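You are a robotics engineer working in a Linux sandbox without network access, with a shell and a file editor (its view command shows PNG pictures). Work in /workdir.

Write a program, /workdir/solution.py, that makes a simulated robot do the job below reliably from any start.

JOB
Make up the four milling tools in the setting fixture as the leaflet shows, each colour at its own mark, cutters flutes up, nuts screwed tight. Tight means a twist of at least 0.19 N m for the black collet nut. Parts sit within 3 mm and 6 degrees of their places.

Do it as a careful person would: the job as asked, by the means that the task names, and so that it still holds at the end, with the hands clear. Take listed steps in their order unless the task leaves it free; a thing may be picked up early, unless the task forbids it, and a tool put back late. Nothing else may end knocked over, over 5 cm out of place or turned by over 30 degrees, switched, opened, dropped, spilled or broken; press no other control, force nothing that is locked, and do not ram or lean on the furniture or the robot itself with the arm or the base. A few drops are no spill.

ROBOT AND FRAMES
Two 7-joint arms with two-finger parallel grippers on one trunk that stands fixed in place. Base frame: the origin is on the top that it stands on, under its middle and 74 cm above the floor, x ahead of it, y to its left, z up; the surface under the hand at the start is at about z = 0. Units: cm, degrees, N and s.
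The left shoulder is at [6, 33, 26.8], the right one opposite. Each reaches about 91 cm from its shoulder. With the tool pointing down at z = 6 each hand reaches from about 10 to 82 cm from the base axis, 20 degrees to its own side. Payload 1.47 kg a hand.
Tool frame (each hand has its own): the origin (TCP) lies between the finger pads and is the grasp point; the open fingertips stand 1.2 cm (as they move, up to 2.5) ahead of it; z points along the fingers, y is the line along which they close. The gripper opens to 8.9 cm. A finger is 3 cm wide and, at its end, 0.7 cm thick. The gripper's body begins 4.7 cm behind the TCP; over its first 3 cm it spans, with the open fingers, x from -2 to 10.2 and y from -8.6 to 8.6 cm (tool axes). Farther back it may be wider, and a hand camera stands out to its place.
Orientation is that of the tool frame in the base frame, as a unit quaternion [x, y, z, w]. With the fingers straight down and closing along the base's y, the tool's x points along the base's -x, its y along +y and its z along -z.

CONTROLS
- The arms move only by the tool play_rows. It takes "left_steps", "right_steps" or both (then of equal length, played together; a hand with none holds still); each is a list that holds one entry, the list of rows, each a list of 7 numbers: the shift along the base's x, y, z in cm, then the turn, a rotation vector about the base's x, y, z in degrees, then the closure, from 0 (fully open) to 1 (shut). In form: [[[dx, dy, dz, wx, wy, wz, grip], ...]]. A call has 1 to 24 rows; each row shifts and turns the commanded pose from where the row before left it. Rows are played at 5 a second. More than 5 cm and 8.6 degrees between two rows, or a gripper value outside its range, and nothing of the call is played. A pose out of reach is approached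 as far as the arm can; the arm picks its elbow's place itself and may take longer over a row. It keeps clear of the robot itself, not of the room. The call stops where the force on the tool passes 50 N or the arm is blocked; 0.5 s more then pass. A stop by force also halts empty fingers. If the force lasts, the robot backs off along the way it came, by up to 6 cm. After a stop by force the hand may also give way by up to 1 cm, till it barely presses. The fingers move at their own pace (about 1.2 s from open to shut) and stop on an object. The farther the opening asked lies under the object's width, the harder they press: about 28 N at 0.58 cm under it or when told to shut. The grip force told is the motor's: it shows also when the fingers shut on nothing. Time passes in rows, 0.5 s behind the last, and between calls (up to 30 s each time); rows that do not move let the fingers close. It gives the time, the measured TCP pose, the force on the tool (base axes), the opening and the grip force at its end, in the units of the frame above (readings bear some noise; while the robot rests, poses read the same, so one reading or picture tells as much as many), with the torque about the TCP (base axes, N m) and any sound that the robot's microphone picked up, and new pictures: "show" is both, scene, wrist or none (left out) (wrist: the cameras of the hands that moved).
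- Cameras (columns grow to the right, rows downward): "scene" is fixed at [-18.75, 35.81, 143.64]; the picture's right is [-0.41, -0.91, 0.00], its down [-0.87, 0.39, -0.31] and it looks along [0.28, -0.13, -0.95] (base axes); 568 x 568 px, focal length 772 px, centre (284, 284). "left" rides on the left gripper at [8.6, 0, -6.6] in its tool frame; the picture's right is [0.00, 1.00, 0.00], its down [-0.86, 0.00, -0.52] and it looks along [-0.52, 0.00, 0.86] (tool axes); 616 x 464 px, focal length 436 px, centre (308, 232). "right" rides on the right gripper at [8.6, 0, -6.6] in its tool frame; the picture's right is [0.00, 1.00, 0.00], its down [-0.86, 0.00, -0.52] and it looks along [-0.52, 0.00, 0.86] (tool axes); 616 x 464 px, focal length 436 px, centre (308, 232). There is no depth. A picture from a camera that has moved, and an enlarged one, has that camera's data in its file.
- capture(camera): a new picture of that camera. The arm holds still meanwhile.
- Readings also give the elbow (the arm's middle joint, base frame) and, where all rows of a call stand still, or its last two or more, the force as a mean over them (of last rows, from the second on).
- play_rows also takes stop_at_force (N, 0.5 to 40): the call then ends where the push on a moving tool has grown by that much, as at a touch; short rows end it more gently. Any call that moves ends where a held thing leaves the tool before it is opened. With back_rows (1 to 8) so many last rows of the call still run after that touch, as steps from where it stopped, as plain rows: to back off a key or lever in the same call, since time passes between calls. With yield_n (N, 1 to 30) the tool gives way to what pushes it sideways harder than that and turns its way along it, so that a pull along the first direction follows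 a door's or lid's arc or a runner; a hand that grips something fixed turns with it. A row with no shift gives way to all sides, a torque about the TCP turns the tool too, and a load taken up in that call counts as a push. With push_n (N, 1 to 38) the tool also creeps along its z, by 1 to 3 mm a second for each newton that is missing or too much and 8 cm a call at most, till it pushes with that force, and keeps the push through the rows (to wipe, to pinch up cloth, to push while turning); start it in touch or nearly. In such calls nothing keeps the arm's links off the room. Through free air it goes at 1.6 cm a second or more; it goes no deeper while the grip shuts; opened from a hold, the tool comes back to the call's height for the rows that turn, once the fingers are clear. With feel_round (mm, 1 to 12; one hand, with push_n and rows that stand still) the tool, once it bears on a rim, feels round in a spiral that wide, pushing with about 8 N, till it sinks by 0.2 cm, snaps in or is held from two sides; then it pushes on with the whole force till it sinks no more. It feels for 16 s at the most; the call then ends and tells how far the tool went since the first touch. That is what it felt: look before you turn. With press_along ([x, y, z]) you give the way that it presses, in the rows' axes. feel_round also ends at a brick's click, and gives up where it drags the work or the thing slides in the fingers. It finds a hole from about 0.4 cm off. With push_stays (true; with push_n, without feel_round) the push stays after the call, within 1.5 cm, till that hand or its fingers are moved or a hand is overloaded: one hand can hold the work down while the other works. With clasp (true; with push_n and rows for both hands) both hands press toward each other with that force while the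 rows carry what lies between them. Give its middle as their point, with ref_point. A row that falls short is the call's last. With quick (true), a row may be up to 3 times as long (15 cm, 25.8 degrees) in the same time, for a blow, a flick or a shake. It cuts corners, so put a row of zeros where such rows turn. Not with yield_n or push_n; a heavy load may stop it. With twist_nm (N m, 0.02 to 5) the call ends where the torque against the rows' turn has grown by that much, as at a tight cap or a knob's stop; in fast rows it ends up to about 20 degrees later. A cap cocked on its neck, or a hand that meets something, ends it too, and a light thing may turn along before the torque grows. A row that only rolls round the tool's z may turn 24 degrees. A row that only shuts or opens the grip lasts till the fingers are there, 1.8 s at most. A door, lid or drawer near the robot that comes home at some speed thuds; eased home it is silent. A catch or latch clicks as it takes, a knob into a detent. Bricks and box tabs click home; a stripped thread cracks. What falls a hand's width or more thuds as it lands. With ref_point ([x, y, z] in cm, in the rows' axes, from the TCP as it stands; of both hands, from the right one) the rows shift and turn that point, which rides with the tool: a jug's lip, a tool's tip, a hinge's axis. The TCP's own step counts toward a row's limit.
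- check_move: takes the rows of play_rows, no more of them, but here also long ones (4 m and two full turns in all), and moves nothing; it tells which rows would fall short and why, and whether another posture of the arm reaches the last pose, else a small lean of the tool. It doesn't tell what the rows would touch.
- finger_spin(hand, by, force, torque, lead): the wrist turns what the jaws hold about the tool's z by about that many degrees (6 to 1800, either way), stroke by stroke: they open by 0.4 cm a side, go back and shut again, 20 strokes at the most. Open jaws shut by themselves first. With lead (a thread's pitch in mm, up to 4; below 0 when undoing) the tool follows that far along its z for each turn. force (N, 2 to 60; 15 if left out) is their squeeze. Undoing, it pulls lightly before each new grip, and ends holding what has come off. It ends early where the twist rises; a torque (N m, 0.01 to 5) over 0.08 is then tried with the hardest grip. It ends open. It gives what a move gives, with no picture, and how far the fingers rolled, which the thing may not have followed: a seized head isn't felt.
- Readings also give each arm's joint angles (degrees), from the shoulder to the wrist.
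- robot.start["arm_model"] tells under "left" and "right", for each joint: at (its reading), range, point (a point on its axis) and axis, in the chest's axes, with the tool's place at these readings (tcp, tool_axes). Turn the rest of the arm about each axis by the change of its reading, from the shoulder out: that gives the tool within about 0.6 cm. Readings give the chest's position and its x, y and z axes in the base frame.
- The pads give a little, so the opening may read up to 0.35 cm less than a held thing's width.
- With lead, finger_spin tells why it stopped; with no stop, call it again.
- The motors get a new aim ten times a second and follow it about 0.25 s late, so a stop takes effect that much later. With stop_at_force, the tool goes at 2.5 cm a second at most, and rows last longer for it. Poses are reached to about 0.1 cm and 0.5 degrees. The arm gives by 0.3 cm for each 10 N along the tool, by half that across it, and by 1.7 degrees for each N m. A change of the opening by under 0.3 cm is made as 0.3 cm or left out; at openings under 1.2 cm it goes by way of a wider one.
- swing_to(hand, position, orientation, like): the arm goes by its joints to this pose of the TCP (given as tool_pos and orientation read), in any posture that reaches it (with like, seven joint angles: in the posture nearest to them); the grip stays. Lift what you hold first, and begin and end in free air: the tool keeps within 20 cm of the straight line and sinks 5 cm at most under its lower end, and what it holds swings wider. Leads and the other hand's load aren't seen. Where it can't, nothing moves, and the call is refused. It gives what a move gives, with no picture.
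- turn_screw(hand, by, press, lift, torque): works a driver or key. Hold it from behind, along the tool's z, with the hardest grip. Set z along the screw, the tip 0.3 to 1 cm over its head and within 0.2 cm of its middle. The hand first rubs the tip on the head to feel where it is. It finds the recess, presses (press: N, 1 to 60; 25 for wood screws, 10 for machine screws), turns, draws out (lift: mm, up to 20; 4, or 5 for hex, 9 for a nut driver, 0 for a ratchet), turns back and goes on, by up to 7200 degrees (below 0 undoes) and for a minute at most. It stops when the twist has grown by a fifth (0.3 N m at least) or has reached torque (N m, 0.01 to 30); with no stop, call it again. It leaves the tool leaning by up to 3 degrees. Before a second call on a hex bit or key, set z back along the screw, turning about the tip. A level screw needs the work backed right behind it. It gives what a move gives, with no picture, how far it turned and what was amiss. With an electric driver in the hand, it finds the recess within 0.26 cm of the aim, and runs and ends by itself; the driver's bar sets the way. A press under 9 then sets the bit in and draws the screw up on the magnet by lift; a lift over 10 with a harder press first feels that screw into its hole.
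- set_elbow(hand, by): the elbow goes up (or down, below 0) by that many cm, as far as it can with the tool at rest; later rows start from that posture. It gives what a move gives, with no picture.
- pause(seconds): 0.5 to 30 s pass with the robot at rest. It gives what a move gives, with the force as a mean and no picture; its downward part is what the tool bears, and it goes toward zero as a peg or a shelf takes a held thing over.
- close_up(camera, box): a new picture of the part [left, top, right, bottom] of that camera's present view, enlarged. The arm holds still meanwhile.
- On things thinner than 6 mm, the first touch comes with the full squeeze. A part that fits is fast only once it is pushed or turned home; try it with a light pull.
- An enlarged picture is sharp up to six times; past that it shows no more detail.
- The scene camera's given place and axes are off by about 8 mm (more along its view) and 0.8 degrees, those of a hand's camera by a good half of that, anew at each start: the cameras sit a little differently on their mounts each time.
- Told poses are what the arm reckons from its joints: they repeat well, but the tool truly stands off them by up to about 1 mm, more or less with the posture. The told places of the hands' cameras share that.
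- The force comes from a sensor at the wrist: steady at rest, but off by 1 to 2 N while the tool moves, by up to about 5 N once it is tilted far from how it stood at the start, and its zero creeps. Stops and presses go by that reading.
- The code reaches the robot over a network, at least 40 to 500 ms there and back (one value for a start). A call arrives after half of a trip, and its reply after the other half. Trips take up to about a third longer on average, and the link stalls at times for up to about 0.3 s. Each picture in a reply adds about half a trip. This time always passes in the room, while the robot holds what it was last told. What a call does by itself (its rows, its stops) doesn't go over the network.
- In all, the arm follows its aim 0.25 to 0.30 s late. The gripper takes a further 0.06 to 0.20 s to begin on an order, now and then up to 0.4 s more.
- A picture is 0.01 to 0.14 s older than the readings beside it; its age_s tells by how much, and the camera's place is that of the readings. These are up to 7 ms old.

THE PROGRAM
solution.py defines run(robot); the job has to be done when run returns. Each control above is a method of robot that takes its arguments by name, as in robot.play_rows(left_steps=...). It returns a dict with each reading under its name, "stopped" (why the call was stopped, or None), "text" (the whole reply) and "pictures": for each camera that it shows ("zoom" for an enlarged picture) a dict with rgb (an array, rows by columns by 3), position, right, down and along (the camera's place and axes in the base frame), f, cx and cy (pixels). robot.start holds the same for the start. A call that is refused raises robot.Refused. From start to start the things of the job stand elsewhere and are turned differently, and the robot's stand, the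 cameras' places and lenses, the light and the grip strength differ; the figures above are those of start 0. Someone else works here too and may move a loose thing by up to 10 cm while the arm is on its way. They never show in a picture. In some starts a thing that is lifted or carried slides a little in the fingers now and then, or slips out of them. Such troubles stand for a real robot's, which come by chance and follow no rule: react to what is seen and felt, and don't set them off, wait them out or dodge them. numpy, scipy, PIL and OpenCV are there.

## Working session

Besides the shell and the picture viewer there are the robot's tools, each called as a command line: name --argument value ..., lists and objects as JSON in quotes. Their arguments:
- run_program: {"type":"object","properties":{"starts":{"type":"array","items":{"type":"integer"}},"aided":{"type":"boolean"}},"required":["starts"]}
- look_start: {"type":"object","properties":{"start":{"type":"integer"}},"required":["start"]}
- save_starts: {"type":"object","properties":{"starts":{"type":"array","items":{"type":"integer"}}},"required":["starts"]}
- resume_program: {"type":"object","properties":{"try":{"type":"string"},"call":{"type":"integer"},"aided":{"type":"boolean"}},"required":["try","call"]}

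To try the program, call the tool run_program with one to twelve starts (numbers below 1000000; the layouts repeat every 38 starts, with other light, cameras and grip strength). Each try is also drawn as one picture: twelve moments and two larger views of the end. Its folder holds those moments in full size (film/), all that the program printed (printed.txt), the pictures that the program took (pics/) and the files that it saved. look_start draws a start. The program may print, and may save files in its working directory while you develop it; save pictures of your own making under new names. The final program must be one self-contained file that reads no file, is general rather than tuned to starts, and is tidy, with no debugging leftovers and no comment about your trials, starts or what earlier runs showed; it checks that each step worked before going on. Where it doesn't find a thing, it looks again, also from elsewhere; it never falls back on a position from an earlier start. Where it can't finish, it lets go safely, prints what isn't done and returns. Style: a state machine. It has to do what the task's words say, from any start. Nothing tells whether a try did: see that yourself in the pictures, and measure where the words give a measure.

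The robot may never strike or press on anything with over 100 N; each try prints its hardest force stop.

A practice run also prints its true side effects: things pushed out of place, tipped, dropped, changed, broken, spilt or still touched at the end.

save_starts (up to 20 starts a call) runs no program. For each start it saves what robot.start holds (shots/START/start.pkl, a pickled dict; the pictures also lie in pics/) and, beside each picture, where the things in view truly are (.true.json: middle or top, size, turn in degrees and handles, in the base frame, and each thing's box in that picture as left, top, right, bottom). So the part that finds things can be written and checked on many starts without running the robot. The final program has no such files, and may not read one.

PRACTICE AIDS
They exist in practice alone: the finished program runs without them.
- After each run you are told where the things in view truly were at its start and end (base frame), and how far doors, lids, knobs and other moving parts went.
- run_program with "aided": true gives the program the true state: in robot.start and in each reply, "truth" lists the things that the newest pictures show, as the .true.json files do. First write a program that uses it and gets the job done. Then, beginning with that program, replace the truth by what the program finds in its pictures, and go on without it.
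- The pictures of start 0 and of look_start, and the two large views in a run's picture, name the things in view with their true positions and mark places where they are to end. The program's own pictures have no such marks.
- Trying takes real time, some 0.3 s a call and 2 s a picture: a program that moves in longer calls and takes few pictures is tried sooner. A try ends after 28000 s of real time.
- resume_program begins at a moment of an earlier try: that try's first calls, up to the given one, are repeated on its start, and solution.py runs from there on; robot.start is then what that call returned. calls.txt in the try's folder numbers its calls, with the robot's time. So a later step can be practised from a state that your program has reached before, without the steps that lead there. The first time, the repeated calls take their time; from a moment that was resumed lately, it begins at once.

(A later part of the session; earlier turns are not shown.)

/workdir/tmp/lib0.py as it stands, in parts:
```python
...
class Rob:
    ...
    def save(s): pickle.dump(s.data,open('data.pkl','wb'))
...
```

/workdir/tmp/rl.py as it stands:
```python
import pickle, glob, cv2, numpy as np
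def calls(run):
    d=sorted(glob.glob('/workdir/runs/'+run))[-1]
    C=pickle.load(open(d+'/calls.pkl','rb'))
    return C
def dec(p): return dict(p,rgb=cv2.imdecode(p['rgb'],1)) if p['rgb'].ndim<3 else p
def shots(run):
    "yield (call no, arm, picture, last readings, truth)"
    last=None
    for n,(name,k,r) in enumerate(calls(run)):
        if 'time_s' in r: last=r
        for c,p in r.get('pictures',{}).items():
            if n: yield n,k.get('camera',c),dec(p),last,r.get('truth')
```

run_program --starts '[426,429,431,434,438,446,448,449,450,451,452,453]'

```text
start 426: the program ran to its end; ended at 1031 s after 439 calls; force stops 0; side effects: none; picture: runs/047_start426/film.png
truly, at the start (base frame, cm): red tool holder middle [38.6, 29.8, 6.8], turned -77.0 degrees; red collet middle [31.7, -35.9, 2.3], turned -85.0 degrees; red milling cutter middle [52.1, -45.4, 4.8], turned -55.0 degrees; yellow tool holder middle [29.8, 31.6, 6.8], turned -142.0 degrees; yellow collet middle [32.6, -46.7, 2.3], turned -85.0 degrees; yellow milling cutter middle [45.9, -36.6, 4.8], turned -55.0 degrees; green tool holder middle [36.8, 21.0, 6.8], turned -32.0 degrees; green collet middle [31.2, -30.5, 2.3], turned -85.0 degrees; green milling cutter middle [49.0, -41.0, 4.8], turned -55.0 degrees; blue tool holder middle [28.0, 22.8, 6.8], turned -92.0 degrees; blue collet middle [32.2, -41.3, 2.3], turned -85.0 degrees; blue milling cutter middle [42.8, -32.1, 4.8], turned -55.0 degrees; black collet nut middle [19.4, -26.1, 1.3], turned 85.0 degrees; black collet nut middle [17.8, -38.7, 1.3], turned 115.0 degrees; black collet nut middle [24.8, -41.6, 1.3], turned 88.0 degrees; black collet nut middle [15.5, -49.4, 1.3], turned 64.0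 degrees
truly, at the end (base frame, cm): red tool holder middle [29.0, 8.5, 6.8], turned -91.0 degrees; yellow tool holder middle [29.0, -0.5, 6.8], turned 89.0 degrees; yellow milling cutter middle [29.0, -0.6, 14.6], turned -1.0 degrees; green tool holder middle [29.0, -9.5, 6.8], turned -91.0 degrees; green milling cutter middle [29.0, -9.5, 14.6], turned 0.0 degrees; blue tool holder middle [29.0, -18.5, 6.8], turned -91.0 degrees; blue milling cutter middle [29.0, -18.5, 14.6], turned -26.0 degrees; black collet nut middle [29.0, -18.5, 13.0], turned 151.0 degrees; black collet nut middle [29.0, -0.5, 13.0], turned 161.0 degrees; black collet nut middle [29.0, -9.5, 13.0], turned 152.0 degrees
approach: the black nut is no longer where it was
All four tools are made up.

start 429: the program ran to its end; ended at 864 s after 395 calls; force stops 0; side effects: none; picture: runs/047_start429/film.png
truly, at the start (base frame, cm): red tool holder middle [45.3, 31.6, 6.8], turned -97.0 degrees; red collet middle [32.1, -38.4, 2.3], turned -80.0 degrees; red milling cutter middle [43.8, -39.2, 4.8], turned -84.0 degrees; yellow tool holder middle [37.7, 36.4, 6.8], turned -162.0 degrees; yellow collet middle [34.1, -49.1, 2.3], turned -80.0 degrees; yellow milling cutter middle [42.7, -28.4, 4.8], turned -84.0 degrees; green tool holder middle [40.6, 24.0, 6.8], turned -52.0 degrees; green collet middle [31.2, -33.1, 2.3], turned -80.0 degrees; green milling cutter middle [43.2, -33.8, 4.8], turned -84.0 degrees; blue tool holder middle [32.9, 28.7, 6.8], turned -112.0 degrees; blue collet middle [33.1, -43.8, 2.3], turned -80.0 degrees; blue milling cutter middle [42.1, -23.0, 4.8], turned -84.0 degrees; black collet nut middle [15.9, -18.1, 1.3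], turned 118.0 degrees; black collet nut middle [15.8, -31.7, 1.3], turned 94.0 degrees; black collet nut middle [17.5, -38.6, 1.3], turned 73.0 degrees; holder stand middle [39.1, 30.2, 3.9], turned -122.0 degrees
truly, at the end (base frame, cm): red tool holder middle [29.0, 8.5, 6.8], turned -91.0 degrees; red collet middle [29.0, 8.5, 12.3], turned -7.0 degrees; red milling cutter middle [29.0, 8.5, 14.6], turned -14.0 degrees; yellow tool holder middle [29.0, -0.5, 6.8], turned 89.0 degrees; yellow collet middle [29.0, -0.5, 12.3], turned 5.0 degrees; yellow milling cutter middle [29.0, -0.5, 14.6], turned -38.0 degrees; green tool holder middle [29.0, -9.5, 6.8], turned -91.0 degrees; green collet middle [29.0, -9.5, 12.3], turned -33.0 degrees; green milling cutter middle [29.0, -9.5, 14.6], turned -41.0 degrees; blue tool holder middle [29.0, -18.5, 6.8], turned 89.0 degrees; blue milling cutter middle [29.0, -18.5, 14.6], turned -69.0 degrees; black collet nut middle [29.0, 8.5, 13.0], turned 122.0 degrees; black collet nut middle [29.0, -18.5, 13.0], turned 21.0 degrees; black collet nut middle [29.0, -0.5, 13.0], turned 177.0 degrees; black collet nut middle [29.0, -9.5, 13.0], turned -139.0 degrees
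All four tools are made up.

start 431: the program ran to its end; ended at 980 s after 452 calls; force stops 0; side effects: none; picture: runs/047_start431/film.png
truly, at the start (base frame, cm): red tool holder middle [25.3, 21.4, 6.8], turned -47.0 degrees; red collet middle [31.5, -51.2, 2.3], turned -82.0 degrees; red milling cutter middle [43.3, -62.8, 4.8], turned -94.0 degrees; yellow tool holder middle [16.7, 18.7, 6.8], turned -112.0 degrees; yellow collet middle [32.9, -62.0, 2.3], turned -82.0 degrees; yellow milling cutter middle [44.0, -52.0, 4.8], turned -94.0 degrees; green tool holder middle [28.1, 12.9, 6.8], turned -2.0 degrees; green collet middle [30.7, -45.9, 2.3], turned -82.0 degrees; green milling cutter middle [43.6, -57.4, 4.8], turned -94.0 degrees; blue tool holder middle [19.5, 10.1, 6.8], turned -62.0 degrees; blue collet middle [32.2, -56.6, 2.3], turned -82.0 degrees; blue milling cutter middle [44.4, -46.6, 4.8], turned -94.0 degrees; black collet nut middle [20.1, -29.2, 1.3], turned 111.0 degrees; black collet nut middle [17.2, -46.2, 1.3], turned 59.0 degrees; black collet nut middle [14.7, -53.8, 1.3], turned 96.0 degrees; black collet nut middle [15.6, -60.9, 1.3], turned 66.0 degrees
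truly, at the end (base frame, cm): red tool holder middle [29.0, -1.5, 6.8], turned -91.0 degrees; red collet middle [29.0, -1.5, 12.3], turned 6.0 degrees; red milling cutter middle [29.0, -1.5, 14.6], turned -3.0 degrees; yellow tool holder middle [29.0, -10.5, 6.8], turned -91.0 degrees; yellow collet middle [29.0, -10.5, 12.3], turned 6.0 degrees; yellow milling cutter middle [29.0, -10.5, 14.6], turned -25.0 degrees; green tool holder middle [29.0, -19.4, 6.8], turned -91.0 degrees; green milling cutter middle [29.0, -19.4, 14.6], turned -32.0 degrees; blue tool holder middle [29.0, -28.4, 6.8], turned -91.0 degrees; blue milling cutter middle [29.1, -28.5, 14.6], turned -65.0 degrees; black collet nut middle [29.0, -28.4, 13.0], turned 142.0 degrees; black collet nut middle [29.0, -1.5, 13.0], turned 161.0 degrees; black collet nut middle [29.0, -10.5, 13.0], turned -154.0 degrees; black collet nut middle [29.0, -19.4, 13.0], turned 169.0 degrees; collet block middle [31.8, -53.9, 0.9], turned -82.0 degrees; cutter block middle [43.8, -54.7, 1.4], turned -94.0 degrees
All four tools are made up.

start 434: the program ran to its end; ended at 1168 s after 429 calls; force stops 0; side effects: none; picture: runs/047_start434/film.png
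truly, at the start (base frame, cm): red tool holder middle [26.8, 23.5, 6.8], turned -49.0 degrees; red collet middle [33.9, -46.8, 2.3], turned -88.0 degrees; red milling cutter middle [46.6, -57.3, 4.8], turned -77.0 degrees; yellow tool holder middle [18.1, 21.1, 6.8], turned -114.0 degrees; yellow collet middle [34.3, -57.6, 2.3], turned -88.0 degrees; yellow milling cutter middle [44.2, -46.8, 4.8], turned -77.0 degrees; green tool holder middle [29.2, 14.8, 6.8], turned -4.0 degrees; green collet middle [33.7, -41.4, 2.3], turned -88.0 degrees; green milling cutter middle [45.4, -52.1, 4.8], turned -77.0 degrees; blue tool holder middle [20.6, 12.4, 6.8], turned -64.0 degrees; blue collet middle [34.1, -52.2, 2.3], turned -88.0 degrees; blue milling cutter middle [43.0, -41.6, 4.8], turned -77.0 degrees; black collet nut middle [16.9, -27.2, 1.3], turned 58.0 degrees; black collet nut middle [13.1, -42.2, 1.3], turned 107.0 degrees; black collet nut middle [25.7, -42.7, 1.3], turned 98.0 degrees; black collet nut middle [22.0, -59.8, 1.3], turned 85.0 degrees
truly, at the end (base frame, cm): red tool holder middle [29.0, -1.4, 6.8], turned -91.0 degrees; red collet middle [29.0, -1.4, 12.3], turned -5.0 degrees; red milling cutter middle [29.0, -1.5, 14.6], turned 6.0 degrees; yellow tool holder middle [29.0, -10.5, 6.8], turned -91.0 degrees; yellow collet middle [29.0, -10.4, 12.3], turned -1.0 degrees; yellow milling cutter middle [29.0, -10.4, 14.6], turned 1.0 degrees; green tool holder middle [29.0, -19.4, 6.8], turned -91.0 degrees; green collet middle [29.0, -19.4, 12.3], turned -44.0 degrees; green milling cutter middle [29.0, -19.4, 14.6], turned -22.0 degrees; blue tool holder middle [29.0, -28.5, 6.8], turned -91.0 degrees; blue collet middle [29.0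, -28.5, 12.3], turned -45.0 degrees; blue milling cutter middle [29.0, -28.5, 14.6], turned -49.0 degrees; black collet nut middle [29.0, -28.5, 13.0], turned -14.0 degrees; black collet nut middle [29.0, -10.5, 13.0], turned -166.0 degrees; black collet nut middle [29.0, -1.4, 13.0], turned -179.0 degrees; black collet nut middle [29.0, -19.4, 13.0], turned 175.0 degrees
All four tools are made up.

start 438: the program ran to its end; ended at 1017 s after 431 calls; force stops 0; side effects: none; picture: runs/047_start438/film.png
truly, at the start (base frame, cm): red tool holder middle [40.8, 27.4, 6.8], turned -55.0 degrees; red collet middle [33.9, -46.7, 2.3], turned -91.0 degrees; red milling cutter middle [55.6, -57.5, 4.8], turned -61.0 degrees; yellow tool holder middle [31.9, 25.9, 6.8], turned -120.0 degrees; yellow collet middle [33.8, -57.5, 2.3], turned -91.0 degrees; yellow milling cutter middle [50.3, -48.1, 4.8], turned -61.0 degrees; green tool holder middle [42.3, 18.5, 6.8], turned -10.0 degrees; green collet middle [34.0, -41.3, 2.3], turned -91.0 degrees; green milling cutter middle [52.9, -52.8, 4.8], turned -61.0 degrees; blue tool holder middle [33.4, 17.0, 6.8], turned -70.0 degrees; blue collet middle [33.8, -52.1, 2.3], turned -91.0 degrees; blue milling cutter middle [47.7, -43.4, 4.8], turned -61.0 degrees; black collet nut middle [18.4, -31.9, 1.3], turned 94.0 degrees; black collet nut middle [12.7, -47.6, 1.3], turned 88.0 degrees; black collet nut middle [22.2, -49.5, 1.3], turned 119.0 degrees; black collet nut middle [11.9, -57.4, 1.3], turned 99.0 degrees
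truly, at the end (base frame, cm): red tool holder middle [29.0, -1.5, 6.8], turned -91.0 degrees; red collet middle [29.0, -1.5, 12.3], turned -11.0 degrees; red milling cutter middle [29.0, -1.5, 14.6], turned 18.0 degrees; yellow tool holder middle [29.0, -10.5, 6.8], turned -91.0 degrees; yellow milling cutter middle [29.1, -10.4, 14.6], turned 1.0 degrees; green tool holder middle [29.0, -19.5, 6.8], turned -91.0 degrees; green milling cutter middle [29.0, -19.5, 14.6], turned -9.0 degrees; blue tool holder middle [29.0, -28.5, 6.8], turned -91.0 degrees; blue milling cutter middle [29.0, -28.5, 14.6], turned -38.0 degrees; black collet nut middle [29.0, -28.5, 13.0], turned -131.0 degrees; black collet nut middle [29.0, -10.5, 13.0], turned 163.0 degrees; black collet nut middle [29.0, -1.5, 13.0], turned -141.0 degrees; black collet nut middle [29.0, -19.5, 13.0], turned -148.0 degrees; collet block middle [33.9, -49.4, 0.9], turned -91.0 degrees
All four tools are made up.

start 446: the program ran to its end; ended at 1310 s after 555 calls; force stops 0; side effects: none; picture: runs/047_start446/film.png
truly, at the start (base frame, cm): red tool holder middle [46.7, 34.8, 6.8], turned -58.0 degrees; red collet middle [33.5, -38.7, 2.3], turned -88.0 degrees; red milling cutter middle [52.1, -48.2, 4.8], turned -74.0 degrees; yellow tool holder middle [37.8, 33.7, 6.8], turned -123.0 degrees; yellow collet middle [33.9, -49.5, 2.3], turned -88.0 degrees; yellow milling cutter middle [49.1, -37.8, 4.8], turned -74.0 degrees; green tool holder middle [47.9, 25.9, 6.8], turned -13.0 degrees; green collet middle [33.3, -33.3, 2.3], turned -88.0 degrees; green milling cutter middle [50.6, -43.0, 4.8], turned -74.0 degrees; blue tool holder middle [39.0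, 24.7, 6.8], turned -73.0 degrees; blue collet middle [33.7, -44.1, 2.3], turned -88.0 degrees; blue milling cutter middle [47.6, -32.6, 4.8], turned -74.0 degrees; black collet nut middle [22.5, -30.9, 1.3], turned 119.0 degrees; black collet nut middle [12.8, -25.7, 1.3], turned 125.0 degrees; black collet nut middle [25.8, -39.5, 1.3], turned 79.0 degrees; holder stand middle [42.9, 29.8, 3.9], turned -83.0 degrees
truly, at the end (base frame, cm): red tool holder middle [29.0, 8.5, 6.8], turned -91.0 degrees; red collet middle [29.0, 8.5, 12.3], turned -15.0 degrees; red milling cutter middle [29.0, 8.5, 14.6], turned 4.0 degrees; yellow tool holder middle [29.0, -0.5, 6.8], turned 89.0 degrees; yellow collet middle [29.0, -0.5, 12.3], turned -7.0 degrees; yellow milling cutter middle [29.0, -0.5, 14.6], turned 5.0 degrees; green tool holder middle [29.0, -9.5, 6.8], turned -91.0 degrees; green collet middle [29.0, -9.5, 12.3], turned -40.0 degrees; green milling cutter middle [28.9, -9.5, 14.6], turned -63.0 degrees; blue tool holder middle [29.0, -18.5, 6.8], turned -91.0 degrees; blue collet middle [29.0, -18.5, 12.3], turned -41.0 degrees; blue milling cutter middle [29.0, -18.5, 14.6], turned -44.0 degrees; black collet nut middle [29.0, 8.5, 13.0], turned -174.0 degrees; black collet nut middle [29.0, -18.5, 13.0], turned 53.0 degrees; black collet nut middle [29.0, -0.5, 13.0], turned 153.0 degrees; black collet nut middle [29.0, -9.5, 13.0], turned -127.0 degrees
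carry: the green cutter has left the fingers
carry: the green cutter has left the fingers
carry: the green cutter has left the fingers
All four tools are made up.

start 448: the program ran to its end; ended at 1029 s after 440 calls; force stops 0; side effects: none; picture: runs/047_start448/film.png
truly, at the start (base frame, cm): red tool holder middle [38.6, 26.9, 6.8], turned -65.0 degrees; red collet middle [30.7, -47.6, 2.3], turned -83.0 degrees; red milling cutter middle [43.4, -60.9, 4.8], turned -105.0 degrees; yellow tool holder middle [29.6, 27.0, 6.8], turned -130.0 degrees; yellow collet middle [32.0, -58.3, 2.3], turned -83.0 degrees; yellow milling cutter middle [46.2, -50.4, 4.8], turned -105.0 degrees; green tool holder middle [38.5, 17.9, 6.8], turned -20.0 degrees; green collet middle [30.0, -42.2, 2.3], turned -83.0 degrees; green milling cutter middle [44.8, -55.7, 4.8], turned -105.0 degrees; blue tool holder middle [29.5, 18.0, 6.8], turned -80.0 degrees; blue collet middle [31.3, -52.9, 2.3], turned -83.0 degrees; blue milling cutter middle [47.7, -45.2, 4.8], turned -105.0 degrees; black collet nut middle [18.3, -41.6, 1.3], turned 86.0 degrees; black collet nut middle [14.3, -50.1, 1.3], turned 104.0 degrees; black collet nut middle [21.8, -54.9, 1.3], turned 65.0 degrees; leaflet middle [55.6, -15.6, 13.3], turned -91.0 degrees
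truly, at the end (base frame, cm): red tool holder middle [29.0, -1.5, 6.8], turned -91.0 degrees; red collet middle [29.0, -1.5, 12.3], turned -1.0 degrees; red milling cutter middle [29.0, -1.5, 14.6], turned -18.0 degrees; yellow tool holder middle [29.0, -10.5, 6.8], turned -91.0 degrees; yellow collet middle [29.0, -10.5, 12.3], turned 1.0 degrees; yellow milling cutter middle [29.0, -10.5, 14.6], turned -40.0 degrees; green tool holder middle [29.0, -19.5, 6.8], turned -91.0 degrees; green collet middle [29.0, -19.6, 12.3], turned -31.0 degrees; green milling cutter middle [29.1, -19.6, 14.6], turned -44.0 degrees; blue tool holder middle [29.0, -28.5, 6.8], turned -91.0 degrees; blue collet middle [29.0, -28.6, 12.3], turned -31.0 degrees; blue milling cutter middle [29.0, -28.6, 14.6], turned -79.0 degrees; black collet nut middle [29.0, -1.5, 13.0], turned -176.0 degrees; black collet nut middle [29.0, -10.5, 13.0], turned -112.0 degrees; black collet nut middle [29.0, -19.5, 13.0], turned 138.0 degrees; black collet nut middle [29.0, -28.5, 13.0], turned 132.0 degrees
All four tools are made up.

start 449: the program ran to its end; ended at 991 s after 424 calls; force stops 0; side effects: none; picture: runs/047_start449/film.png
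truly, at the start (base frame, cm): red tool holder middle [40.9, 28.4, 6.8], turned -42.0 degrees; red collet middle [30.6, -51.0, 2.3], turned -88.0 degrees; red milling cutter middle [40.1, -46.4, 4.8], turned -109.0 degrees; yellow tool holder middle [32.6, 24.9, 6.8], turned -107.0 degrees; yellow collet middle [31.0, -61.8, 2.3], turned -88.0 degrees; yellow milling cutter middle [43.6, -36.1, 4.8], turned -109.0 degrees; green tool holder middle [44.4, 20.1, 6.8], turned 3.0 degrees; green collet middle [30.4, -45.6, 2.3], turned -88.0 degrees; green milling cutter middle [41.8, -41.3, 4.8], turned -109.0 degrees; blue tool holder middle [36.1, 16.6, 6.8], turned -57.0 degrees; blue collet middle [30.8, -56.4, 2.3], turned -88.0 degrees; blue milling cutter middle [45.3, -31.0, 4.8], turned -109.0 degrees; black collet nut middle [17.9, -35.2, 1.3], turned 97.0 degrees; black collet nut middle [20.1, -54.9, 1.3], turned 120.0 degrees; holder stand middle [38.5, 22.5, 3.9], turned -67.0 degrees; leaflet middle [59.7, -14.8, 13.3], turned -90.0 degrees
truly, at the end (base frame, cm): red tool holder middle [29.0, -1.5, 6.8], turned -91.0 degrees; red collet middle [29.0, -1.6, 12.3], turned -1.0 degrees; red milling cutter middle [29.0, -1.5, 14.6], turned -32.0 degrees; yellow tool holder middle [29.0, -10.4, 6.8], turned -91.0 degrees; yellow collet middle [29.0, -10.4, 12.3], turned 2.0 degrees; yellow milling cutter middle [29.0, -10.4, 14.6], turned -61.0 degrees; green tool holder middle [29.0, -19.5, 6.8], turned -91.0 degrees; green milling cutter middle [29.1, -19.4, 14.6], turned -68.0 degrees; blue tool holder middle [29.0, -28.5, 6.8], turned -91.0 degrees; blue milling cutter middle [29.1, -28.4, 14.6], turned -103.0 degrees; black collet nut middle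 [29.0, -28.5, 13.0], turned 51.0 degrees; black collet nut middle [29.0, -1.5, 13.0], turned -162.0 degrees; black collet nut middle [29.0, -19.5, 13.0], turned 165.0 degrees; black collet nut middle [29.0, -10.4, 13.0], turned -161.0 degrees; collet block middle [30.7, -53.7, 0.9], turned -88.0 degrees
All four tools are made up.

start 450: the program ran to its end; ended at 1009 s after 407 calls; force stops 0; side effects: none; picture: runs/047_start450/film.png
truly, at the start (base frame, cm): red tool holder middle [40.7, 56.9, 6.8], turned -61.0 degrees; red collet middle [30.3, -19.2, 2.3], turned -87.0 degrees; red milling cutter middle [44.4, -19.7, 4.8], turned -69.0 degrees; yellow tool holder middle [31.8, 56.3, 6.8], turned -126.0 degrees; yellow collet middle [30.9, -29.9, 2.3], turned -87.0 degrees; yellow milling cutter middle [40.6, -9.6, 4.8], turned -69.0 degrees; green tool holder middle [41.4, 48.0, 6.8], turned -16.0 degrees; green collet middle [30.0, -13.8, 2.3], turned -87.0 degrees; green milling cutter middle [42.5, -14.7, 4.8], turned -69.0 degrees; blue tool holder middle [32.4, 47.3, 6.8], turned -76.0 degrees; blue collet middle [30.6, -24.5, 2.3], turned -87.0 degrees; blue milling cutter middle [38.7, -4.6, 4.8], turned -69.0 degrees; black collet nut middle [12.9, -5.7, 1.3], turned 122.0 degrees; black collet nut middle [14.9, -15.7, 1.3], turned 95.0 degrees; black collet nut middle [12.6, -24.7, 1.3], turned 95.0 degrees; black collet nut middle [28.5, -37.4, 1.3], turned 68.0 degrees
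truly, at the end (base frame, cm): red tool holder middle [29.0, 28.5, 6.8], turned -91.0 degrees; red collet middle [29.0, 28.5, 12.3], turned -31.0 degrees; red milling cutter middle [29.0, 28.6, 14.6], turned -29.0 degrees; yellow tool holder middle [29.0, 19.5, 6.8], turned 89.0 degrees; yellow collet middle [29.0, 19.4, 12.3], turned -52.0 degrees; yellow milling cutter middle [29.0, 19.4, 14.6], turned -39.0 degrees; green tool holder middle [29.0, 10.5, 6.8], turned -91.0 degrees; green collet middle [29.0, 10.5, 12.3], turned -66.0 degrees; green milling cutter middle [29.0, 10.5, 14.6], turned -35.0 degrees; blue tool holder middle [29.0, 1.6, 6.8], turned -91.0 degrees; blue milling cutter middle [29.0, 1.6, 14.6], turned -75.0 degrees; black collet nut middle [29.0, 28.5, 13.0], turned -169.0 degrees; black collet nut middle [29.0, 19.5, 13.0], turned 81.0 degrees; black collet nut middle [29.0, 10.5, 13.0], turned 104.0 degrees; black collet nut middle [29.0, 1.6, 13.0], turned 154.0 degrees; holder stand middle [36.5, 52.1, 3.9], turned -86.0 degrees
All four tools are made up.

start 451: the program ran to its end; ended at 1088 s after 410 calls; force stops 0; side effects: none; picture: runs/047_start451/film.png
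truly, at the start (base frame, cm): red tool holder middle [31.2, -40.5, 6.8], turned 78.0 degrees; red collet middle [35.0, 34.6, 2.3], turned 92.0 degrees; red milling cutter middle [24.8, 46.3, 4.8], turned 87.0 degrees; yellow tool holder middle [38.4, -45.8, 6.8], turned 13.0 degrees; yellow collet middle [34.6, 45.4, 2.3], turned 92.0 degrees; yellow milling cutter middle [24.1, 35.5, 4.8], turned 87.0 degrees; green tool holder middle [36.5, -33.3, 6.8], turned 123.0 degrees; green collet middle [35.2, 29.2, 2.3], turned 92.0 degrees; green milling cutter middle [24.5, 40.9, 4.8], turned 87.0 degrees; blue tool holder middle [43.8, -38.6, 6.8], turned 63.0 degrees; blue collet middle [34.8, 40.0, 2.3], turned 92.0 degrees; blue milling cutter middle [23.8, 30.1, 4.8], turned 87.0 degrees; black collet nut middle [52.9, 11.6, 1.3], turned -109.0 degrees; black collet nut middle [46.5, 27.7, 1.3], turned -54.0 degrees; black collet nut middle [41.4, 39.3, 1.3], turned -89.0 degrees; black collet nut middle [54.2, 44.0, 1.3], turned -116.0 degrees
truly, at the end (base frame, cm): red tool holder middle [36.0, -13.5, 6.8], turned 89.0 degrees; red milling cutter middle [36.0, -13.5, 14.6], turned -6.0 degrees; yellow tool holder middle [36.0, -4.5, 6.8], turned 89.0 degrees; yellow milling cutter middle [36.0, -4.5, 14.6], turned 26.0 degrees; green tool holder middle [36.0, 4.5, 6.8], turned -91.0 degrees; green collet middle [36.0, 4.5, 12.3], turned 59.0 degrees; green milling cutter middle [36.0, 4.5, 14.6], turned 19.0 degrees; blue tool holder middle [36.0, 13.5, 6.8], turned 89.0 degrees; blue collet middle [36.0, 13.5, 12.3], turned 42.0 degrees; blue milling cutter middle [36.0, 13.5, 14.6], turned 61.0 degrees; black collet nut middle [36.0, -13.5, 13.0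], turned -140.0 degrees; black collet nut middle [36.0, -4.5, 13.0], turned -90.0 degrees; black collet nut middle [36.0, 4.5, 13.0], turned -141.0 degrees; black collet nut middle [36.0, 13.5, 13.0], turned -156.0 degrees; holder stand middle [37.5, -39.5, 3.9], turned 53.0 degrees
All four tools are made up.

start 452: the program ran to its end; ended at 1179 s after 434 calls; force stops 0; side effects: none; picture: runs/047_start452/film.png
truly, at the start (base frame, cm): red tool holder middle [26.1, 58.6, 6.8], turned -67.0 degrees; red collet middle [33.1, -15.9, 2.3], turned -102.0 degrees; red milling cutter middle [48.7, -26.4, 4.8], turned -103.0 degrees; yellow tool holder middle [17.1, 59.0, 6.8], turned -132.0 degrees; yellow collet middle [30.9, -26.5, 2.3], turned -102.0 degrees; yellow milling cutter middle [51.2, -15.9, 4.8], turned -103.0 degrees; green tool holder middle [25.7, 49.6, 6.8], turned -22.0 degrees; green collet middle [34.1, -10.6, 2.3], turned -102.0 degrees; green milling cutter middle [49.9, -21.2, 4.8], turned -103.0 degrees; blue tool holder middle [16.8, 50.0, 6.8], turned -82.0 degrees; blue collet middle [32.0, -21.2, 2.3], turned -102.0 degrees; blue milling cutter middle [52.5, -10.7, 4.8], turned -103.0 degrees; black collet nut middle [12.5, -3.8, 1.3], turned 100.0 degrees; black collet nut middle [13.2, -14.5, 1.3], turned 65.0 degrees; black collet nut middle [16.7, -26.1, 1.3], turned 98.0 degrees; black collet nut middle [20.4, -19.3, 1.3], turned 69.0 degrees
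truly, at the end (base frame, cm): red tool holder middle [29.0, 28.5, 6.8], turned -91.0 degrees; red collet middle [29.0, 28.5, 12.3], turned -54.0 degrees; red milling cutter middle [29.0, 28.5, 14.6], turned -44.0 degrees; yellow tool holder middle [29.0, 19.5, 6.8], turned 89.0 degrees; yellow collet middle [29.0, 19.6, 12.3], turned -65.0 degrees; yellow milling cutter middle [29.0, 19.6, 14.6], turned -89.0 degrees; green tool holder middle [29.0, 10.5, 6.8], turned -91.0 degrees; green collet middle [29.0, 10.5, 12.3], turned -91.0 degrees; green milling cutter middle [28.9, 10.4, 14.6], turned -58.0 degrees; blue tool holder middle [29.0, 1.5, 6.8], turned 89.0 degrees; blue collet middle [29.0, 1.5, 12.3], turned -91.0 degrees; blue milling cutter middle [29.0, 1.5, 14.6], turned -115.0 degrees; black collet nut middle [29.0, 28.5, 13.0], turned 168.0 degrees; black collet nut middle [29.0, 19.5, 13.0], turned 46.0 degrees; black collet nut middle [29.0, 1.5, 13.0], turned -77.0 degrees; black collet nut middle [29.0, 10.5, 13.0], turned 72.0 degrees
All four tools are made up.

start 453: the program ran to its end; ended at 965 s after 401 calls; force stops 0; side effects: none; picture: runs/047_start453/film.png
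truly, at the start (base frame, cm): red tool holder middle [39.5, 56.9, 6.8], turned -77.0 degrees; red collet middle [28.2, -10.4, 2.3], turned -92.0 degrees; yellow collet middle [27.9, -21.1, 2.3], turned -92.0 degrees; yellow milling cutter middle [41.6, -13.9, 4.8], turned -90.0 degrees; green tool holder middle [37.7, 48.1, 6.8], turned -32.0 degrees; green collet middle [28.4, -5.0, 2.3], turned -92.0 degrees; green milling cutter middle [41.6, -19.3, 4.8], turned -90.0 degrees; blue collet middle [28.0, -15.7, 2.3], turned -92.0 degrees; blue milling cutter middle [41.6, -8.5, 4.8], turned -90.0 degrees; black collet nut middle [10.0, -6.5, 1.3], turned 90.0 degrees; black collet nut middle [21.1, -10.0, 1.3], turned 89.0 degrees; black collet nut middle [8.2, -21.1, 1.3], turned 74.0 degrees; black collet nut middle [19.8, -26.1, 1.3], turned 111.0 degrees; leaflet middle [52.1, 17.9, 13.3], turned -86.0 degrees; holder stand middle [34.2, 53.4, 3.9], turned -102.0 degrees; cutter block middle [41.6, -16.6, 1.4], turned -90.0 degrees
truly, at the end (base frame, cm): red tool holder middle [24.0, 33.5, 6.8], turned -91.0 degrees; red collet middle [24.0, 33.5, 12.3], turned -31.0 degrees; red milling cutter middle [24.0, 33.5, 14.6], turned -32.0 degrees; yellow tool holder middle [24.0, 24.5, 6.8], turned 89.0 degrees; yellow collet middle [24.0, 24.5, 12.3], turned -49.0 degrees; yellow milling cutter middle [24.0, 24.5, 14.6], turned -65.0 degrees; green tool holder middle [24.0, 15.6, 6.8], turned -91.0 degrees; green collet middle [24.0, 15.6, 12.3], turned -79.0 degrees; green milling cutter middle [24.0, 15.6, 14.6], turned -81.0 degrees; blue tool holder middle [24.0, 6.6, 6.8], turned 89.0 degrees; blue milling cutter middle [24.1, 6.6, 14.6], turned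 -97.0 degrees; black collet nut middle [24.0, 33.5, 13.0], turned 165.0 degrees; black collet nut middle [24.0, 24.5, 13.0], turned 133.0 degrees; black collet nut middle [24.0, 15.6, 13.0], turned 71.0 degrees; black collet nut middle [24.0, 6.6, 13.0], turned 130.0 degrees; holder stand middle [34.2, 53.4, 3.9], turned -102.0 degrees
All four tools are made up.
```

View /workdir/runs/047_start426/film.png

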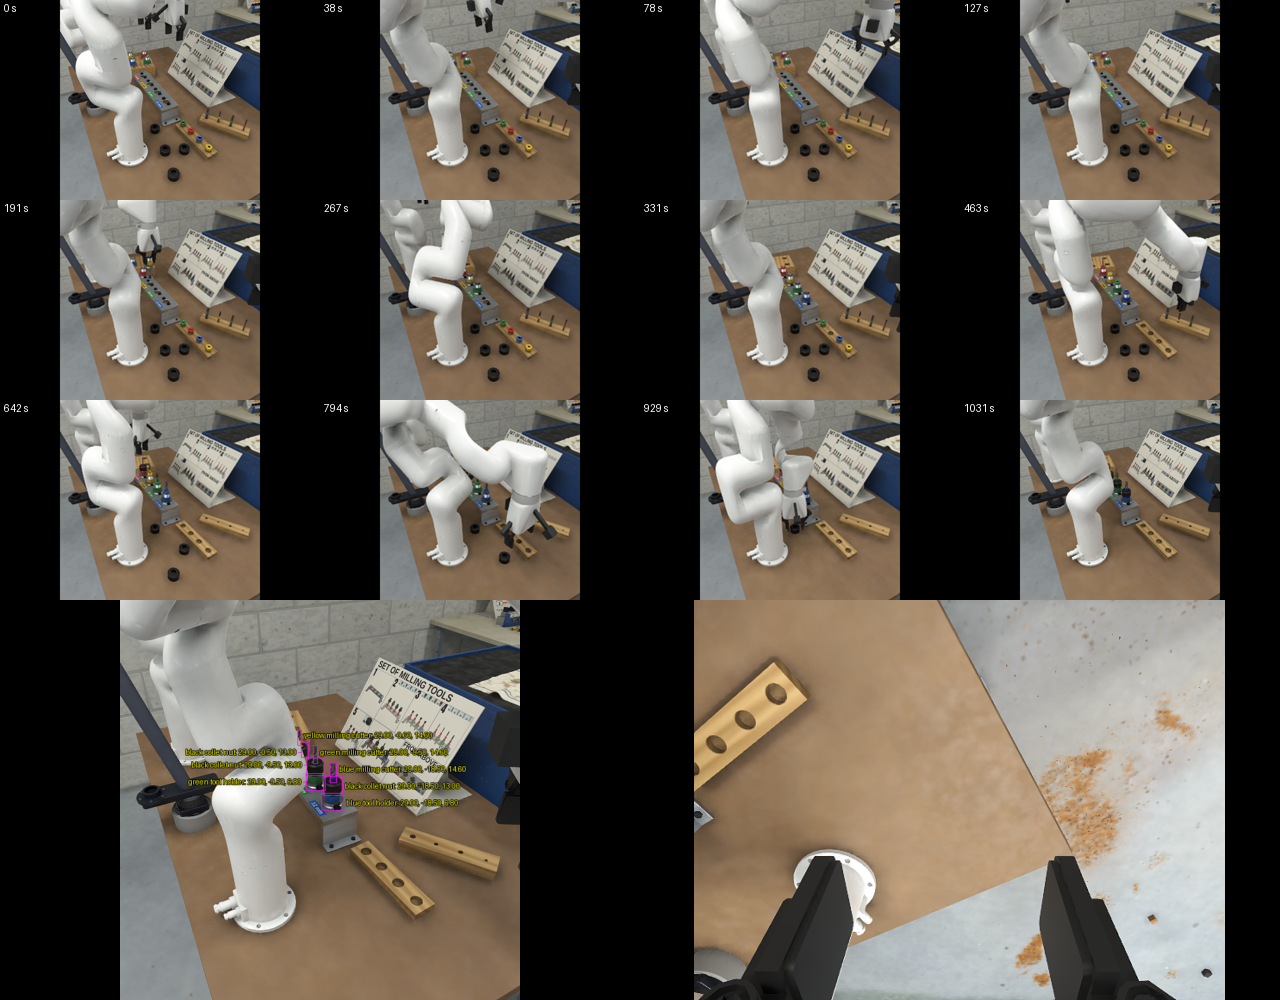

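```bash
cd /workdir/runs/047_start426; ls . film; ls pics | tail -8; cat printed.txt; tail -5 calls.txt | cut -c1-300
```

```text
.:
calls.txt
film
film.png
pics
printed.txt
solution.py

film:
00_0s.png
01_38s.png
02_78s.png
03_127s.png
04_191s.png
05_267s.png
06_331s.png
07_463s.png
08_642s.png
09_794s.png
10_929s.png
11_1031s.png
443_right.json
443_right.png
449_right.json
449_right.png
454_right.json
454_right.png
489_right.json
489_right.png
approach: the black nut is no longer where it was
All four tools are made up.
435 1023.1 s play_rows
436 1027.5 s play_rows
437 1028.5 s play_rows
438 1029.5 s play_rows
439 1031.3 s swing_to
```

```bash
cd /workdir/runs/047_start426; ls pics | grep png | tail -24 | tr '\n' ' '; python3 -c "
from PIL import Image
import glob
F=sorted(glob.glob('pics/*.png'))[-20:]
W=Image.new('RGB',(5*308,4*232))
for i,f in enumerate(F): W.paste(Image.open(f).resize((308,232)),(i%5*308,i//5*232))
W.save('/workdir/tmp/m426.png')
"
```

```text
354_right.png 356_right.png 358_right.png 365_right.png 367_right.png 369_right.png 371_right.png 373_right.png 375_right.png 377_right.png 379_right.png 381_right.png 383_right.png 386_right.png 389_right.png 390_right.png 395_right.png 400_right.png 434_right.png 442_right.png 443_right.png 449_right.png 454_right.png 489_right.png 
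```

View /workdir/tmp/m426.png

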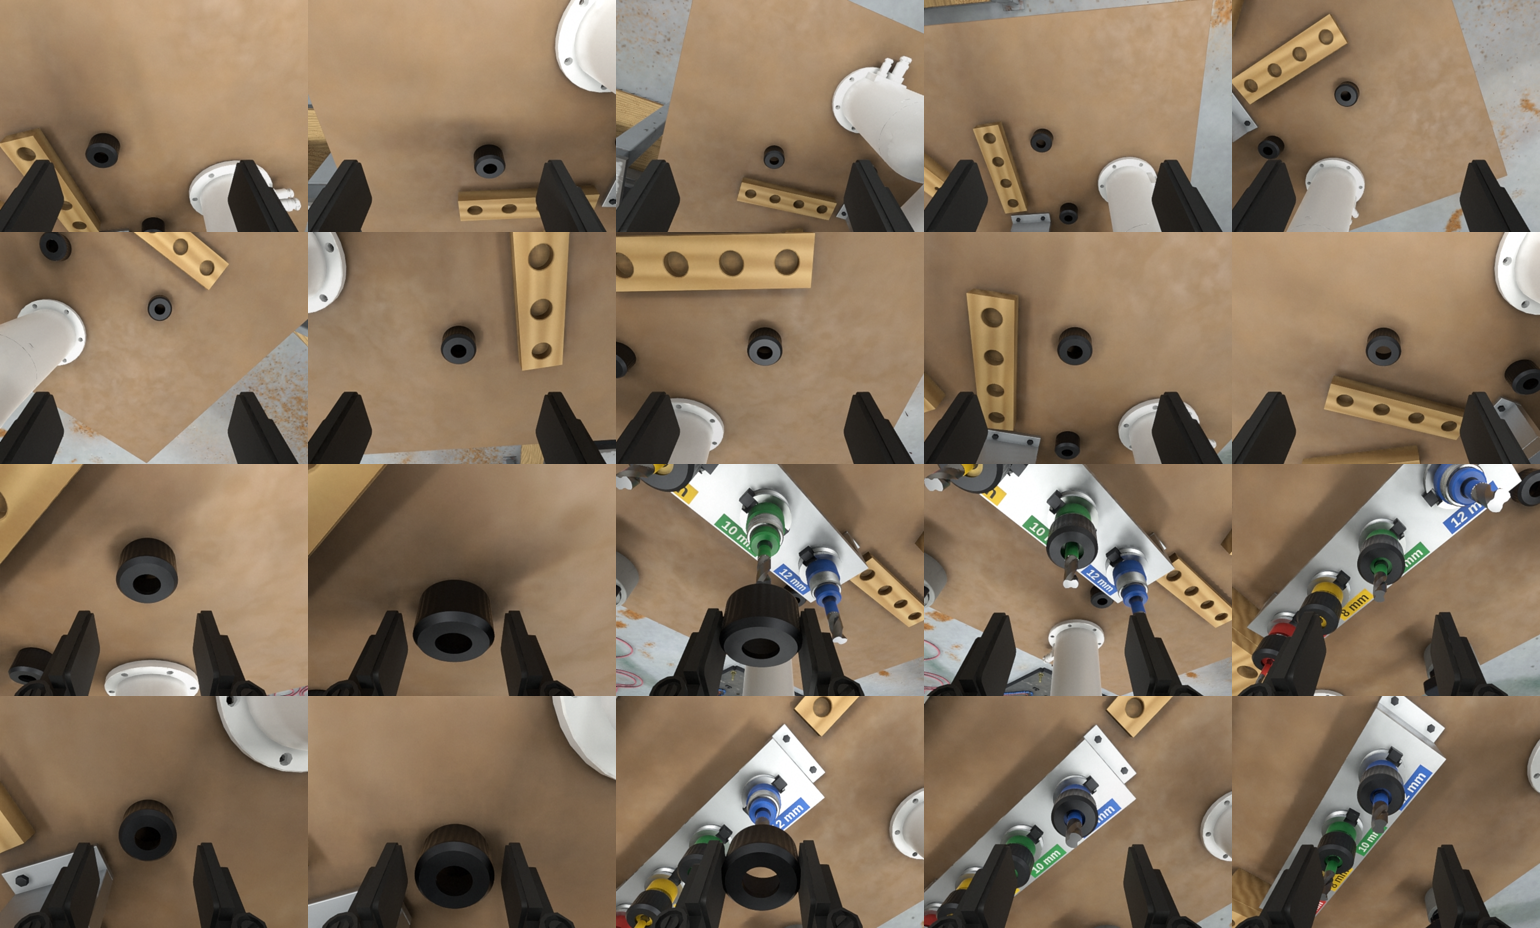

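```bash
cd /workdir/tmp; cat lib.py; cat p_chaos.py; cat mkres.py; cat p_one.py; grep -l "leant on" ../runs/0[34]*/log.txt; grep -h "leant on" ../runs/046*/log.txt | sed -E 's/ F [^ ]+ Tz [^ ]+ w [^ ]+ [^ ]+//' | cut -c1-190 | head -40
```

```text
import glob as _g
for _f in sorted(_g.glob('/workdir/src/*.py')): exec(compile(open(_f).read(),_f,'exec'))
from rl import *
from montage import montage
import time
np.set_printoptions(suppress=True,linewidth=170,precision=2)
def tpart(t):
    n=t['name'].split(); k=n[-1]; c=n[0]
    if k not in KINDS: return None
    p=upright(k,c,t['centre'],t["centre"][2]-shape_of(k,c).length/2,0.)
    return replace(p,slot=direction(float(t['yaw'])))
def overlay(v,parts,scale=1,crop=None):
    im=cv2.resize(v.rgb[...,::-1],None,fx=scale,fy=scale,interpolation=cv2.INTER_CUBIC)
    for p in parts:
        for q in v.project(p.outline(v.eye)[0] if isinstance(p,Part) else p)*scale-.5: cv2.circle(im,tuple(np.round(np.clip(q,-999,9999)*8).astype(int)),5,(255,0,255),-1,cv2.LINE_AA,3)
    if crop: im=cv2.getRectSubPix(im,(crop,crop),tuple(float(a) for a in v.project(parts[0].middle)*scale))
    return im
def P(t): return t and Part(*t)
def views(run):
    "list of dict(n,name,view,ctx,truth parts,r)"
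    C=calls(run); cal=C[0][2]['cal']; cams={}; out=[]
    for a in ('left','right'):
        cams[a]=Camera(); cams[a].mount,cams[a].gains=cal[a][:2]
    for n,(name,k,r) in enumerate(C):
        for c,p in r.get('pictures',{}).items():
            if n and c in cams and 'time_s' in r:
                x=dict(r['ctx'],n=n,r=r,cam=c,run=run,fixture=cal[c][2] and Fixture(*cal[c][2]),leaflet=cal['leaflet'] and Frame(*cal['leaflet']))
                x['view']=View(dec(p),cams[c],np.array(r[c+'_tool_pos']),r[c+'_width'])
                x['state']=x['state'][-1] if x['state'] else ''
                x['part']=P(x['part']); x['held']=P(x['held']); x['fitted']={k:P(v) for k,v in x['fitted'].items()}; x['loose']=[P(v) for v in x['loose']]
                x['truth']=[p for p in map(tpart,r.get('truth') or []) if p]
                out.append(x)
    return out
def crop(v,point,half,size=240,mask=None,parts=(),text=''):
    c=v.project(point); h=half*v.scale_at(point); k=size/(2*h)
    M=np.array([[k,0,size/2-k*(c[0]-.5)-.5],[0,k,size/2-k*(c[1]-.5)-.5]])
    im=cv2.warpAffine(np.ascontiguousarray(v.rgb[...,::-1]),M,(size,size),flags=cv2.INTER_CUBIC)
    if mask:
        m=cv2.warpAffine(v.mask(mask),M,(size,size),flags=cv2.INTER_NEAREST)
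        cv2.drawContours(im,cv2.findContours(m,cv2.RETR_LIST,cv2.CHAIN_APPROX_NONE)[0],-1,(255,255,0),1)
    for p in parts:
        for q in (v.project(p.outline(v.eye)[0])-c)*k+size/2-.5: cv2.circle(im,tuple(np.round(np.clip(q,-999,9999)*8).astype(int)),4,(255,0,255),-1,cv2.LINE_AA,3)
    cv2.putText(im,text,(2,12),0,.42,(0,0,0),3); cv2.putText(im,text,(2,12),0,.42,(255,255,255),1)
    return im
# dev only: opens the fingers at a random moment of the carry
_RNG=np.random.default_rng(); _LEFT=dict(holder=2,collet=3,cutter=4,nut=2); _T0[1]=4500
_carry=Job.carry
def carry(s):
    if s.tries[s.step]>1 or _RNG.random()>_LEFT[s.kind]/(4-COLOURS.index(s.colour)): return _carry(s)
    _LEFT[s.kind]-=1; arm=s.arm; rows=[]
    for step in arm.steps(arm.route(s.plan.hover(arm.held,s.plan.stopover or s.seat),s.bench.obstacles(berth=BERTH),held=arm.held)):
        count=int(max(np.linalg.norm(step[:3])/4.8,np.linalg.norm(step[3:])/8.5))+1; rows+=[step/count]*count
    rows=(rows+[STILL]*3)[:24]; k=_RNG.integers(1,len(rows)); rows=rows[:k+3]
    arm.opening=arm.width+1.0
    a=arm.arguments(rows)
    for r in a[arm.name+'_steps'][0][:k]: r[6]=1.0
    arm.held=None; arm.link.latest=_SPY.play_rows(**a)
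    raise PartLost('CHAOS %s'%s.seat)
Job.carry=carry
def screw(s): s.tight.add(s.colour); return State.CHOOSE
Job.screw=screw
"mkres.py run:call ... -> p_res.py restores the job's beliefs in a resumed run"
from rl import *
import sys,base64
S={}
for a in sys.argv[1:]:
    run,n=a.split(':'); n=int(n); C=calls(run)
    t=[r for _,_,r in C[:n+1] if 'time_s' in r][-1]['time_s']
    ctx=[r['ctx'] for _,_,r in C[n+1:] if 'ctx' in r][0]; first=[r['ctx'] for _,_,r in C if r.get('ctx',{}).get('loose')][0]
    S[t]=(C[0][2]['cal'],ctx,first['loose']); print(a,t,ctx['kind'],ctx['colour'],ctx['state'])
open('p_res.py','w').write('''import base64 as _64
_S=_pickle.loads(_64.b64decode(%r))
def survey(s):
    t=s.arm.link.latest['time_s']; cal,ctx,first=_S[min(_S,key=lambda k:abs(k-t))]; b=s.bench
    for a in s.arms: a.camera.mount,a.camera.gains=cal[a.name][:2]; a.fixture=Fixture(*cal[a.name][2])
    b.fixture=s.arms[0].fixture; b.leaflet=Frame(*cal['leaflet']); b.fitted={k:Part(*q,7.8) for k,q in ctx['fitted'].items()}
    b.racks=[rack_top([Part(*p) for p in first if p[0]==k]) for k in KINDS[:3]]
    for q in ctx['loose']: b.add(Part(*q))
    s.tight={c for k,c in b.fitted if k=='nut' and c!=ctx['colour']}
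    s.arm=min(s.arms,key=lambda a:a.pose.position[2]+abs(a.pose.position[1]))
    return State.CHOOSE
Job.survey=survey
'''%base64.b64encode(pickle.dumps(S)))
_choose=Job.choose
def choose(s):
    t=_SPY.start['time_s']; ctx=_S[min(_S,key=lambda k:abs(k-t))][1]
    for st in product(KINDS,COLOURS):
        if st!=(ctx['kind'],ctx['colour']): s.tries[st]=99
    return _choose(s)
Job.choose=choose
../runs/040_start276/log.txt
../runs/040_start280/log.txt
../runs/040_start295/log.txt
../runs/046_start352/log.txt
../runs/046_start375/log.txt
  #167 17 r 390.6 33.34,-13.04,34.28 yp -98.3,-19.9 j -63,-72,40,128,62,118,76 the right upper arm leant on something, up to 6 N
  #294 18 l 666.3 37.82,-4.21,18.35 yp 8.6,-80.4 j 18,59,17,62,38,122,47 the left upper arm leant on something, up to 22 N
  #296 15 r 670.1 40.13,-21.56,35.79 yp -76.4,-19.9 j -54,-34,42,117,39,100,60 the left upper arm leant on something, up to 22 N
  #298 6 r 672.1 48.32,-17.3,35.85 yp -46.7,-20.3 j -53,7,68,92,11,94,62 the left upper arm leant on something, up to 20 N
  #299 16 r 676.8 24.96,-65.87,37.95 yp -30.1,-0.1 j -71,-18,9,110,3,88,-32 the left upper arm leant on something, up to 21 N
  #300 3 l 680.4 38.01,-4.33,18.22 yp 8.6,-81.5 j 19,60,18,60,38,123,48 the left upper arm leant on something, up to 29 N
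  #301 12 l 683.4 37.94,-4.33,15.74 yp 8.7,-81.3 j 19,63,17,60,37,122,47 the left upper arm leant on something, up to 46 N
  #302 5 l 685.0 38.03,-4.31,14.82 yp 8.5,-81.3 j 19,64,17,60,37,122,46 the left upper arm leant on something, up to 56 N stopped in row 5 (left hand): the force on the tool changed by as mu
  #303 2 l 686.0 37.97,-4.33,14.8 yp 8.5,-81.3 j 19,64,17,60,37,121,46 the left upper arm leant on something, up to 47 N
  #304 1 l 687.1 37.98,-4.31,14.79 yp 8.7,-81.1 j 19,64,17,60,37,121,46 the left upper arm leant on something, up to 46 N
  #305 5 l 688.8 37.89,-4.32,19.45 yp 8.7,-81.3 j 18,59,18,61,39,124,49 the left upper arm leant on something, up to 43 N
  #350 12 l 776.7 34.78,4.52,18.11 yp -13.2,49.0 j -2,-41,59,168,-15,-2,64 the left wrist leant on something, up to 59 N stopped in row 8 (left hand): the arm was blocked (hand on something 
  #351 2 l 777.7 34.76,4.56,18.08 yp -13.1,49.0 j -2,-41,59,168,-15,-2,64 the left wrist leant on something, up to 5 N
  #352 3 l 778.9 34.63,4.9,18.59 yp -13.6,48.4 j 1,-41,55,168,-15,-0,62 the left wrist leant on something, up to 5 N
  #360 12 l 799.1 34.78,4.6,18.1 yp -13.5,48.8 j -2,-40,58,168,-15,-3,63 the left wrist leant on something, up to 56 N stopped in row 8 (left hand): the arm was blocked (hand on something ou
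  #361 2 l 800.1 34.85,4.57,18.13 yp -13.3,48.9 j -2,-40,58,168,-15,-3,64 the left wrist leant on something, up to 20 N
  #362 3 l 801.3 34.52,4.93,18.47 yp -13.4,47.7 j 2,-40,54,168,-15,0,62 the left wrist leant on something, up to 18 N
  #370 12 l 821.3 34.91,4.37,18.18 yp -13.6,48.9 j -2,-40,58,168,-14,-3,63 the left wrist leant on something, up to 55 N stopped in row 8 (left hand): the arm was blocked (hand on something 
  #371 2 l 822.3 34.91,4.36,18.18 yp -13.7,49.0 j -2,-40,59,168,-14,-3,63 the left wrist leant on something, up to 6 N
  #372 3 l 823.5 34.69,4.97,18.5 yp -13.3,48.2 j 1,-40,55,168,-14,-0,62 the left wrist leant on something, up to 5 N
  #380 12 l 843.7 34.6,4.53,18.09 yp -13.6,49.0 j -2,-41,59,168,-14,-3,63 the left wrist leant on something, up to 52 N stopped in row 8 (left hand): the arm was blocked (hand on something o
  #381 2 l 844.7 34.6,4.53,18.1 yp -13.6,49.1 j -2,-41,59,168,-14,-3,63 the left wrist leant on something, up to 9 N
  #382 3 l 845.9 34.43,4.99,18.56 yp -13.6,48.4 j 2,-41,55,169,-14,-0,62 the left wrist leant on something, up to 7 N
  #384 19 r 850.5 42.42,-11.92,35.76 yp -68.4,-20.2 j -87,-61,55,104,67,126,48 the right upper arm leant on something, up to 23 N
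  #386 6 r 853.3 49.72,-6.41,35.67 yp -38.9,-19.9 j -107,-53,77,73,69,127,35 the right upper arm leant on something, up to 20 N
  #393 12 l 868.7 34.72,4.24,18 yp -13.5,49.0 j -3,-41,60,168,-14,-2,64 the left wrist leant on something, up to 56 N stopped in row 8 (left hand): the arm was blocked (hand on something out
  #394 2 l 869.7 34.72,4.23,18.04 yp -13.5,49.1 j -3,-41,60,168,-14,-3,64 the left wrist leant on something, up to 13 N
  #395 3 l 870.9 34.58,4.82,18.45 yp -13.5,48.1 j 1,-40,56,168,-14,-0,62 the left wrist leant on something, up to 6 N
  #406 12 l 895.5 34.5,4.23,19.4 yp -14.3,49.4 j 2,-41,55,168,-14,-1,61 the left wrist leant on something, up to 58 N stopped in row 9 (left hand): the arm was blocked (hand on something out
  #485 10 r 1062.1 27.26,30.51,2.99 yp 86.3,10.1 j -72,-62,126,82,62,56,-47 the right wrist leant on something, up to 6 N
  #486 1 r 1063.1 27.25,30.58,2.9 yp 86.8,10.2 j -73,-62,126,82,62,56,-47 the right forearm leant on something, up to 8 N
  #487 7 r 1065.1 27.55,30.82,3 yp 86.7,10.6 j -73,-63,126,81,62,56,-47 the right forearm leant on something, up to 27 N
  #488 1 r 1065.9 27.55,30.84,3.01 yp 86.7,10.6 j -73,-63,126,81,62,56,-47 the right forearm leant on something, up to 27 N
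  #489 1 r 1067.3 27.4,30.8,2.99 yp 86.7,10.3 j -73,-63,126,81,62,56,-47 the right forearm leant on something, up to 27 N
  #641 10 r 1435.7 38.06,4.06,22.95 yp 170.9,90.0 j 10,64,34,60,37,125,-122 the right upper arm leant on something, up to 58 N stopped in row 9 (right hand): the arm was blocked (upper arm o
  #642 2 r 1436.8 38.08,4.06,23.04 yp 170.9,90.0 j 10,64,34,60,37,125,-122 the right upper arm leant on something, up to 28 N
  #644 24 r 1442.6 30.84,20.05,24.03 yp 7.5,10.5 j -59,-37,110,92,28,68,41 the right upper arm leant on something, up to 15 N
  #681 23 l 1541.3 28.12,22.56,23.28 yp -18.7,22.1 j -10,-84,29,169,37,73,-24 the left upper arm leant on something, up to 19 N stopped in row 15 (left hand): the arm was blocked (upper arm 
  #699 10 r 1595.5 37.92,4.11,22.12 yp 171.6,90.0 j 14,63,25,58,42,128,-125 the right upper arm leant on something, up to 48 N
  #701 17 l 1599.7 31.02,21.33,38.5 yp 106.3,-20.0 j -48,-59,26,130,43,108,84 the right upper arm leant on something, up to 45 N
```

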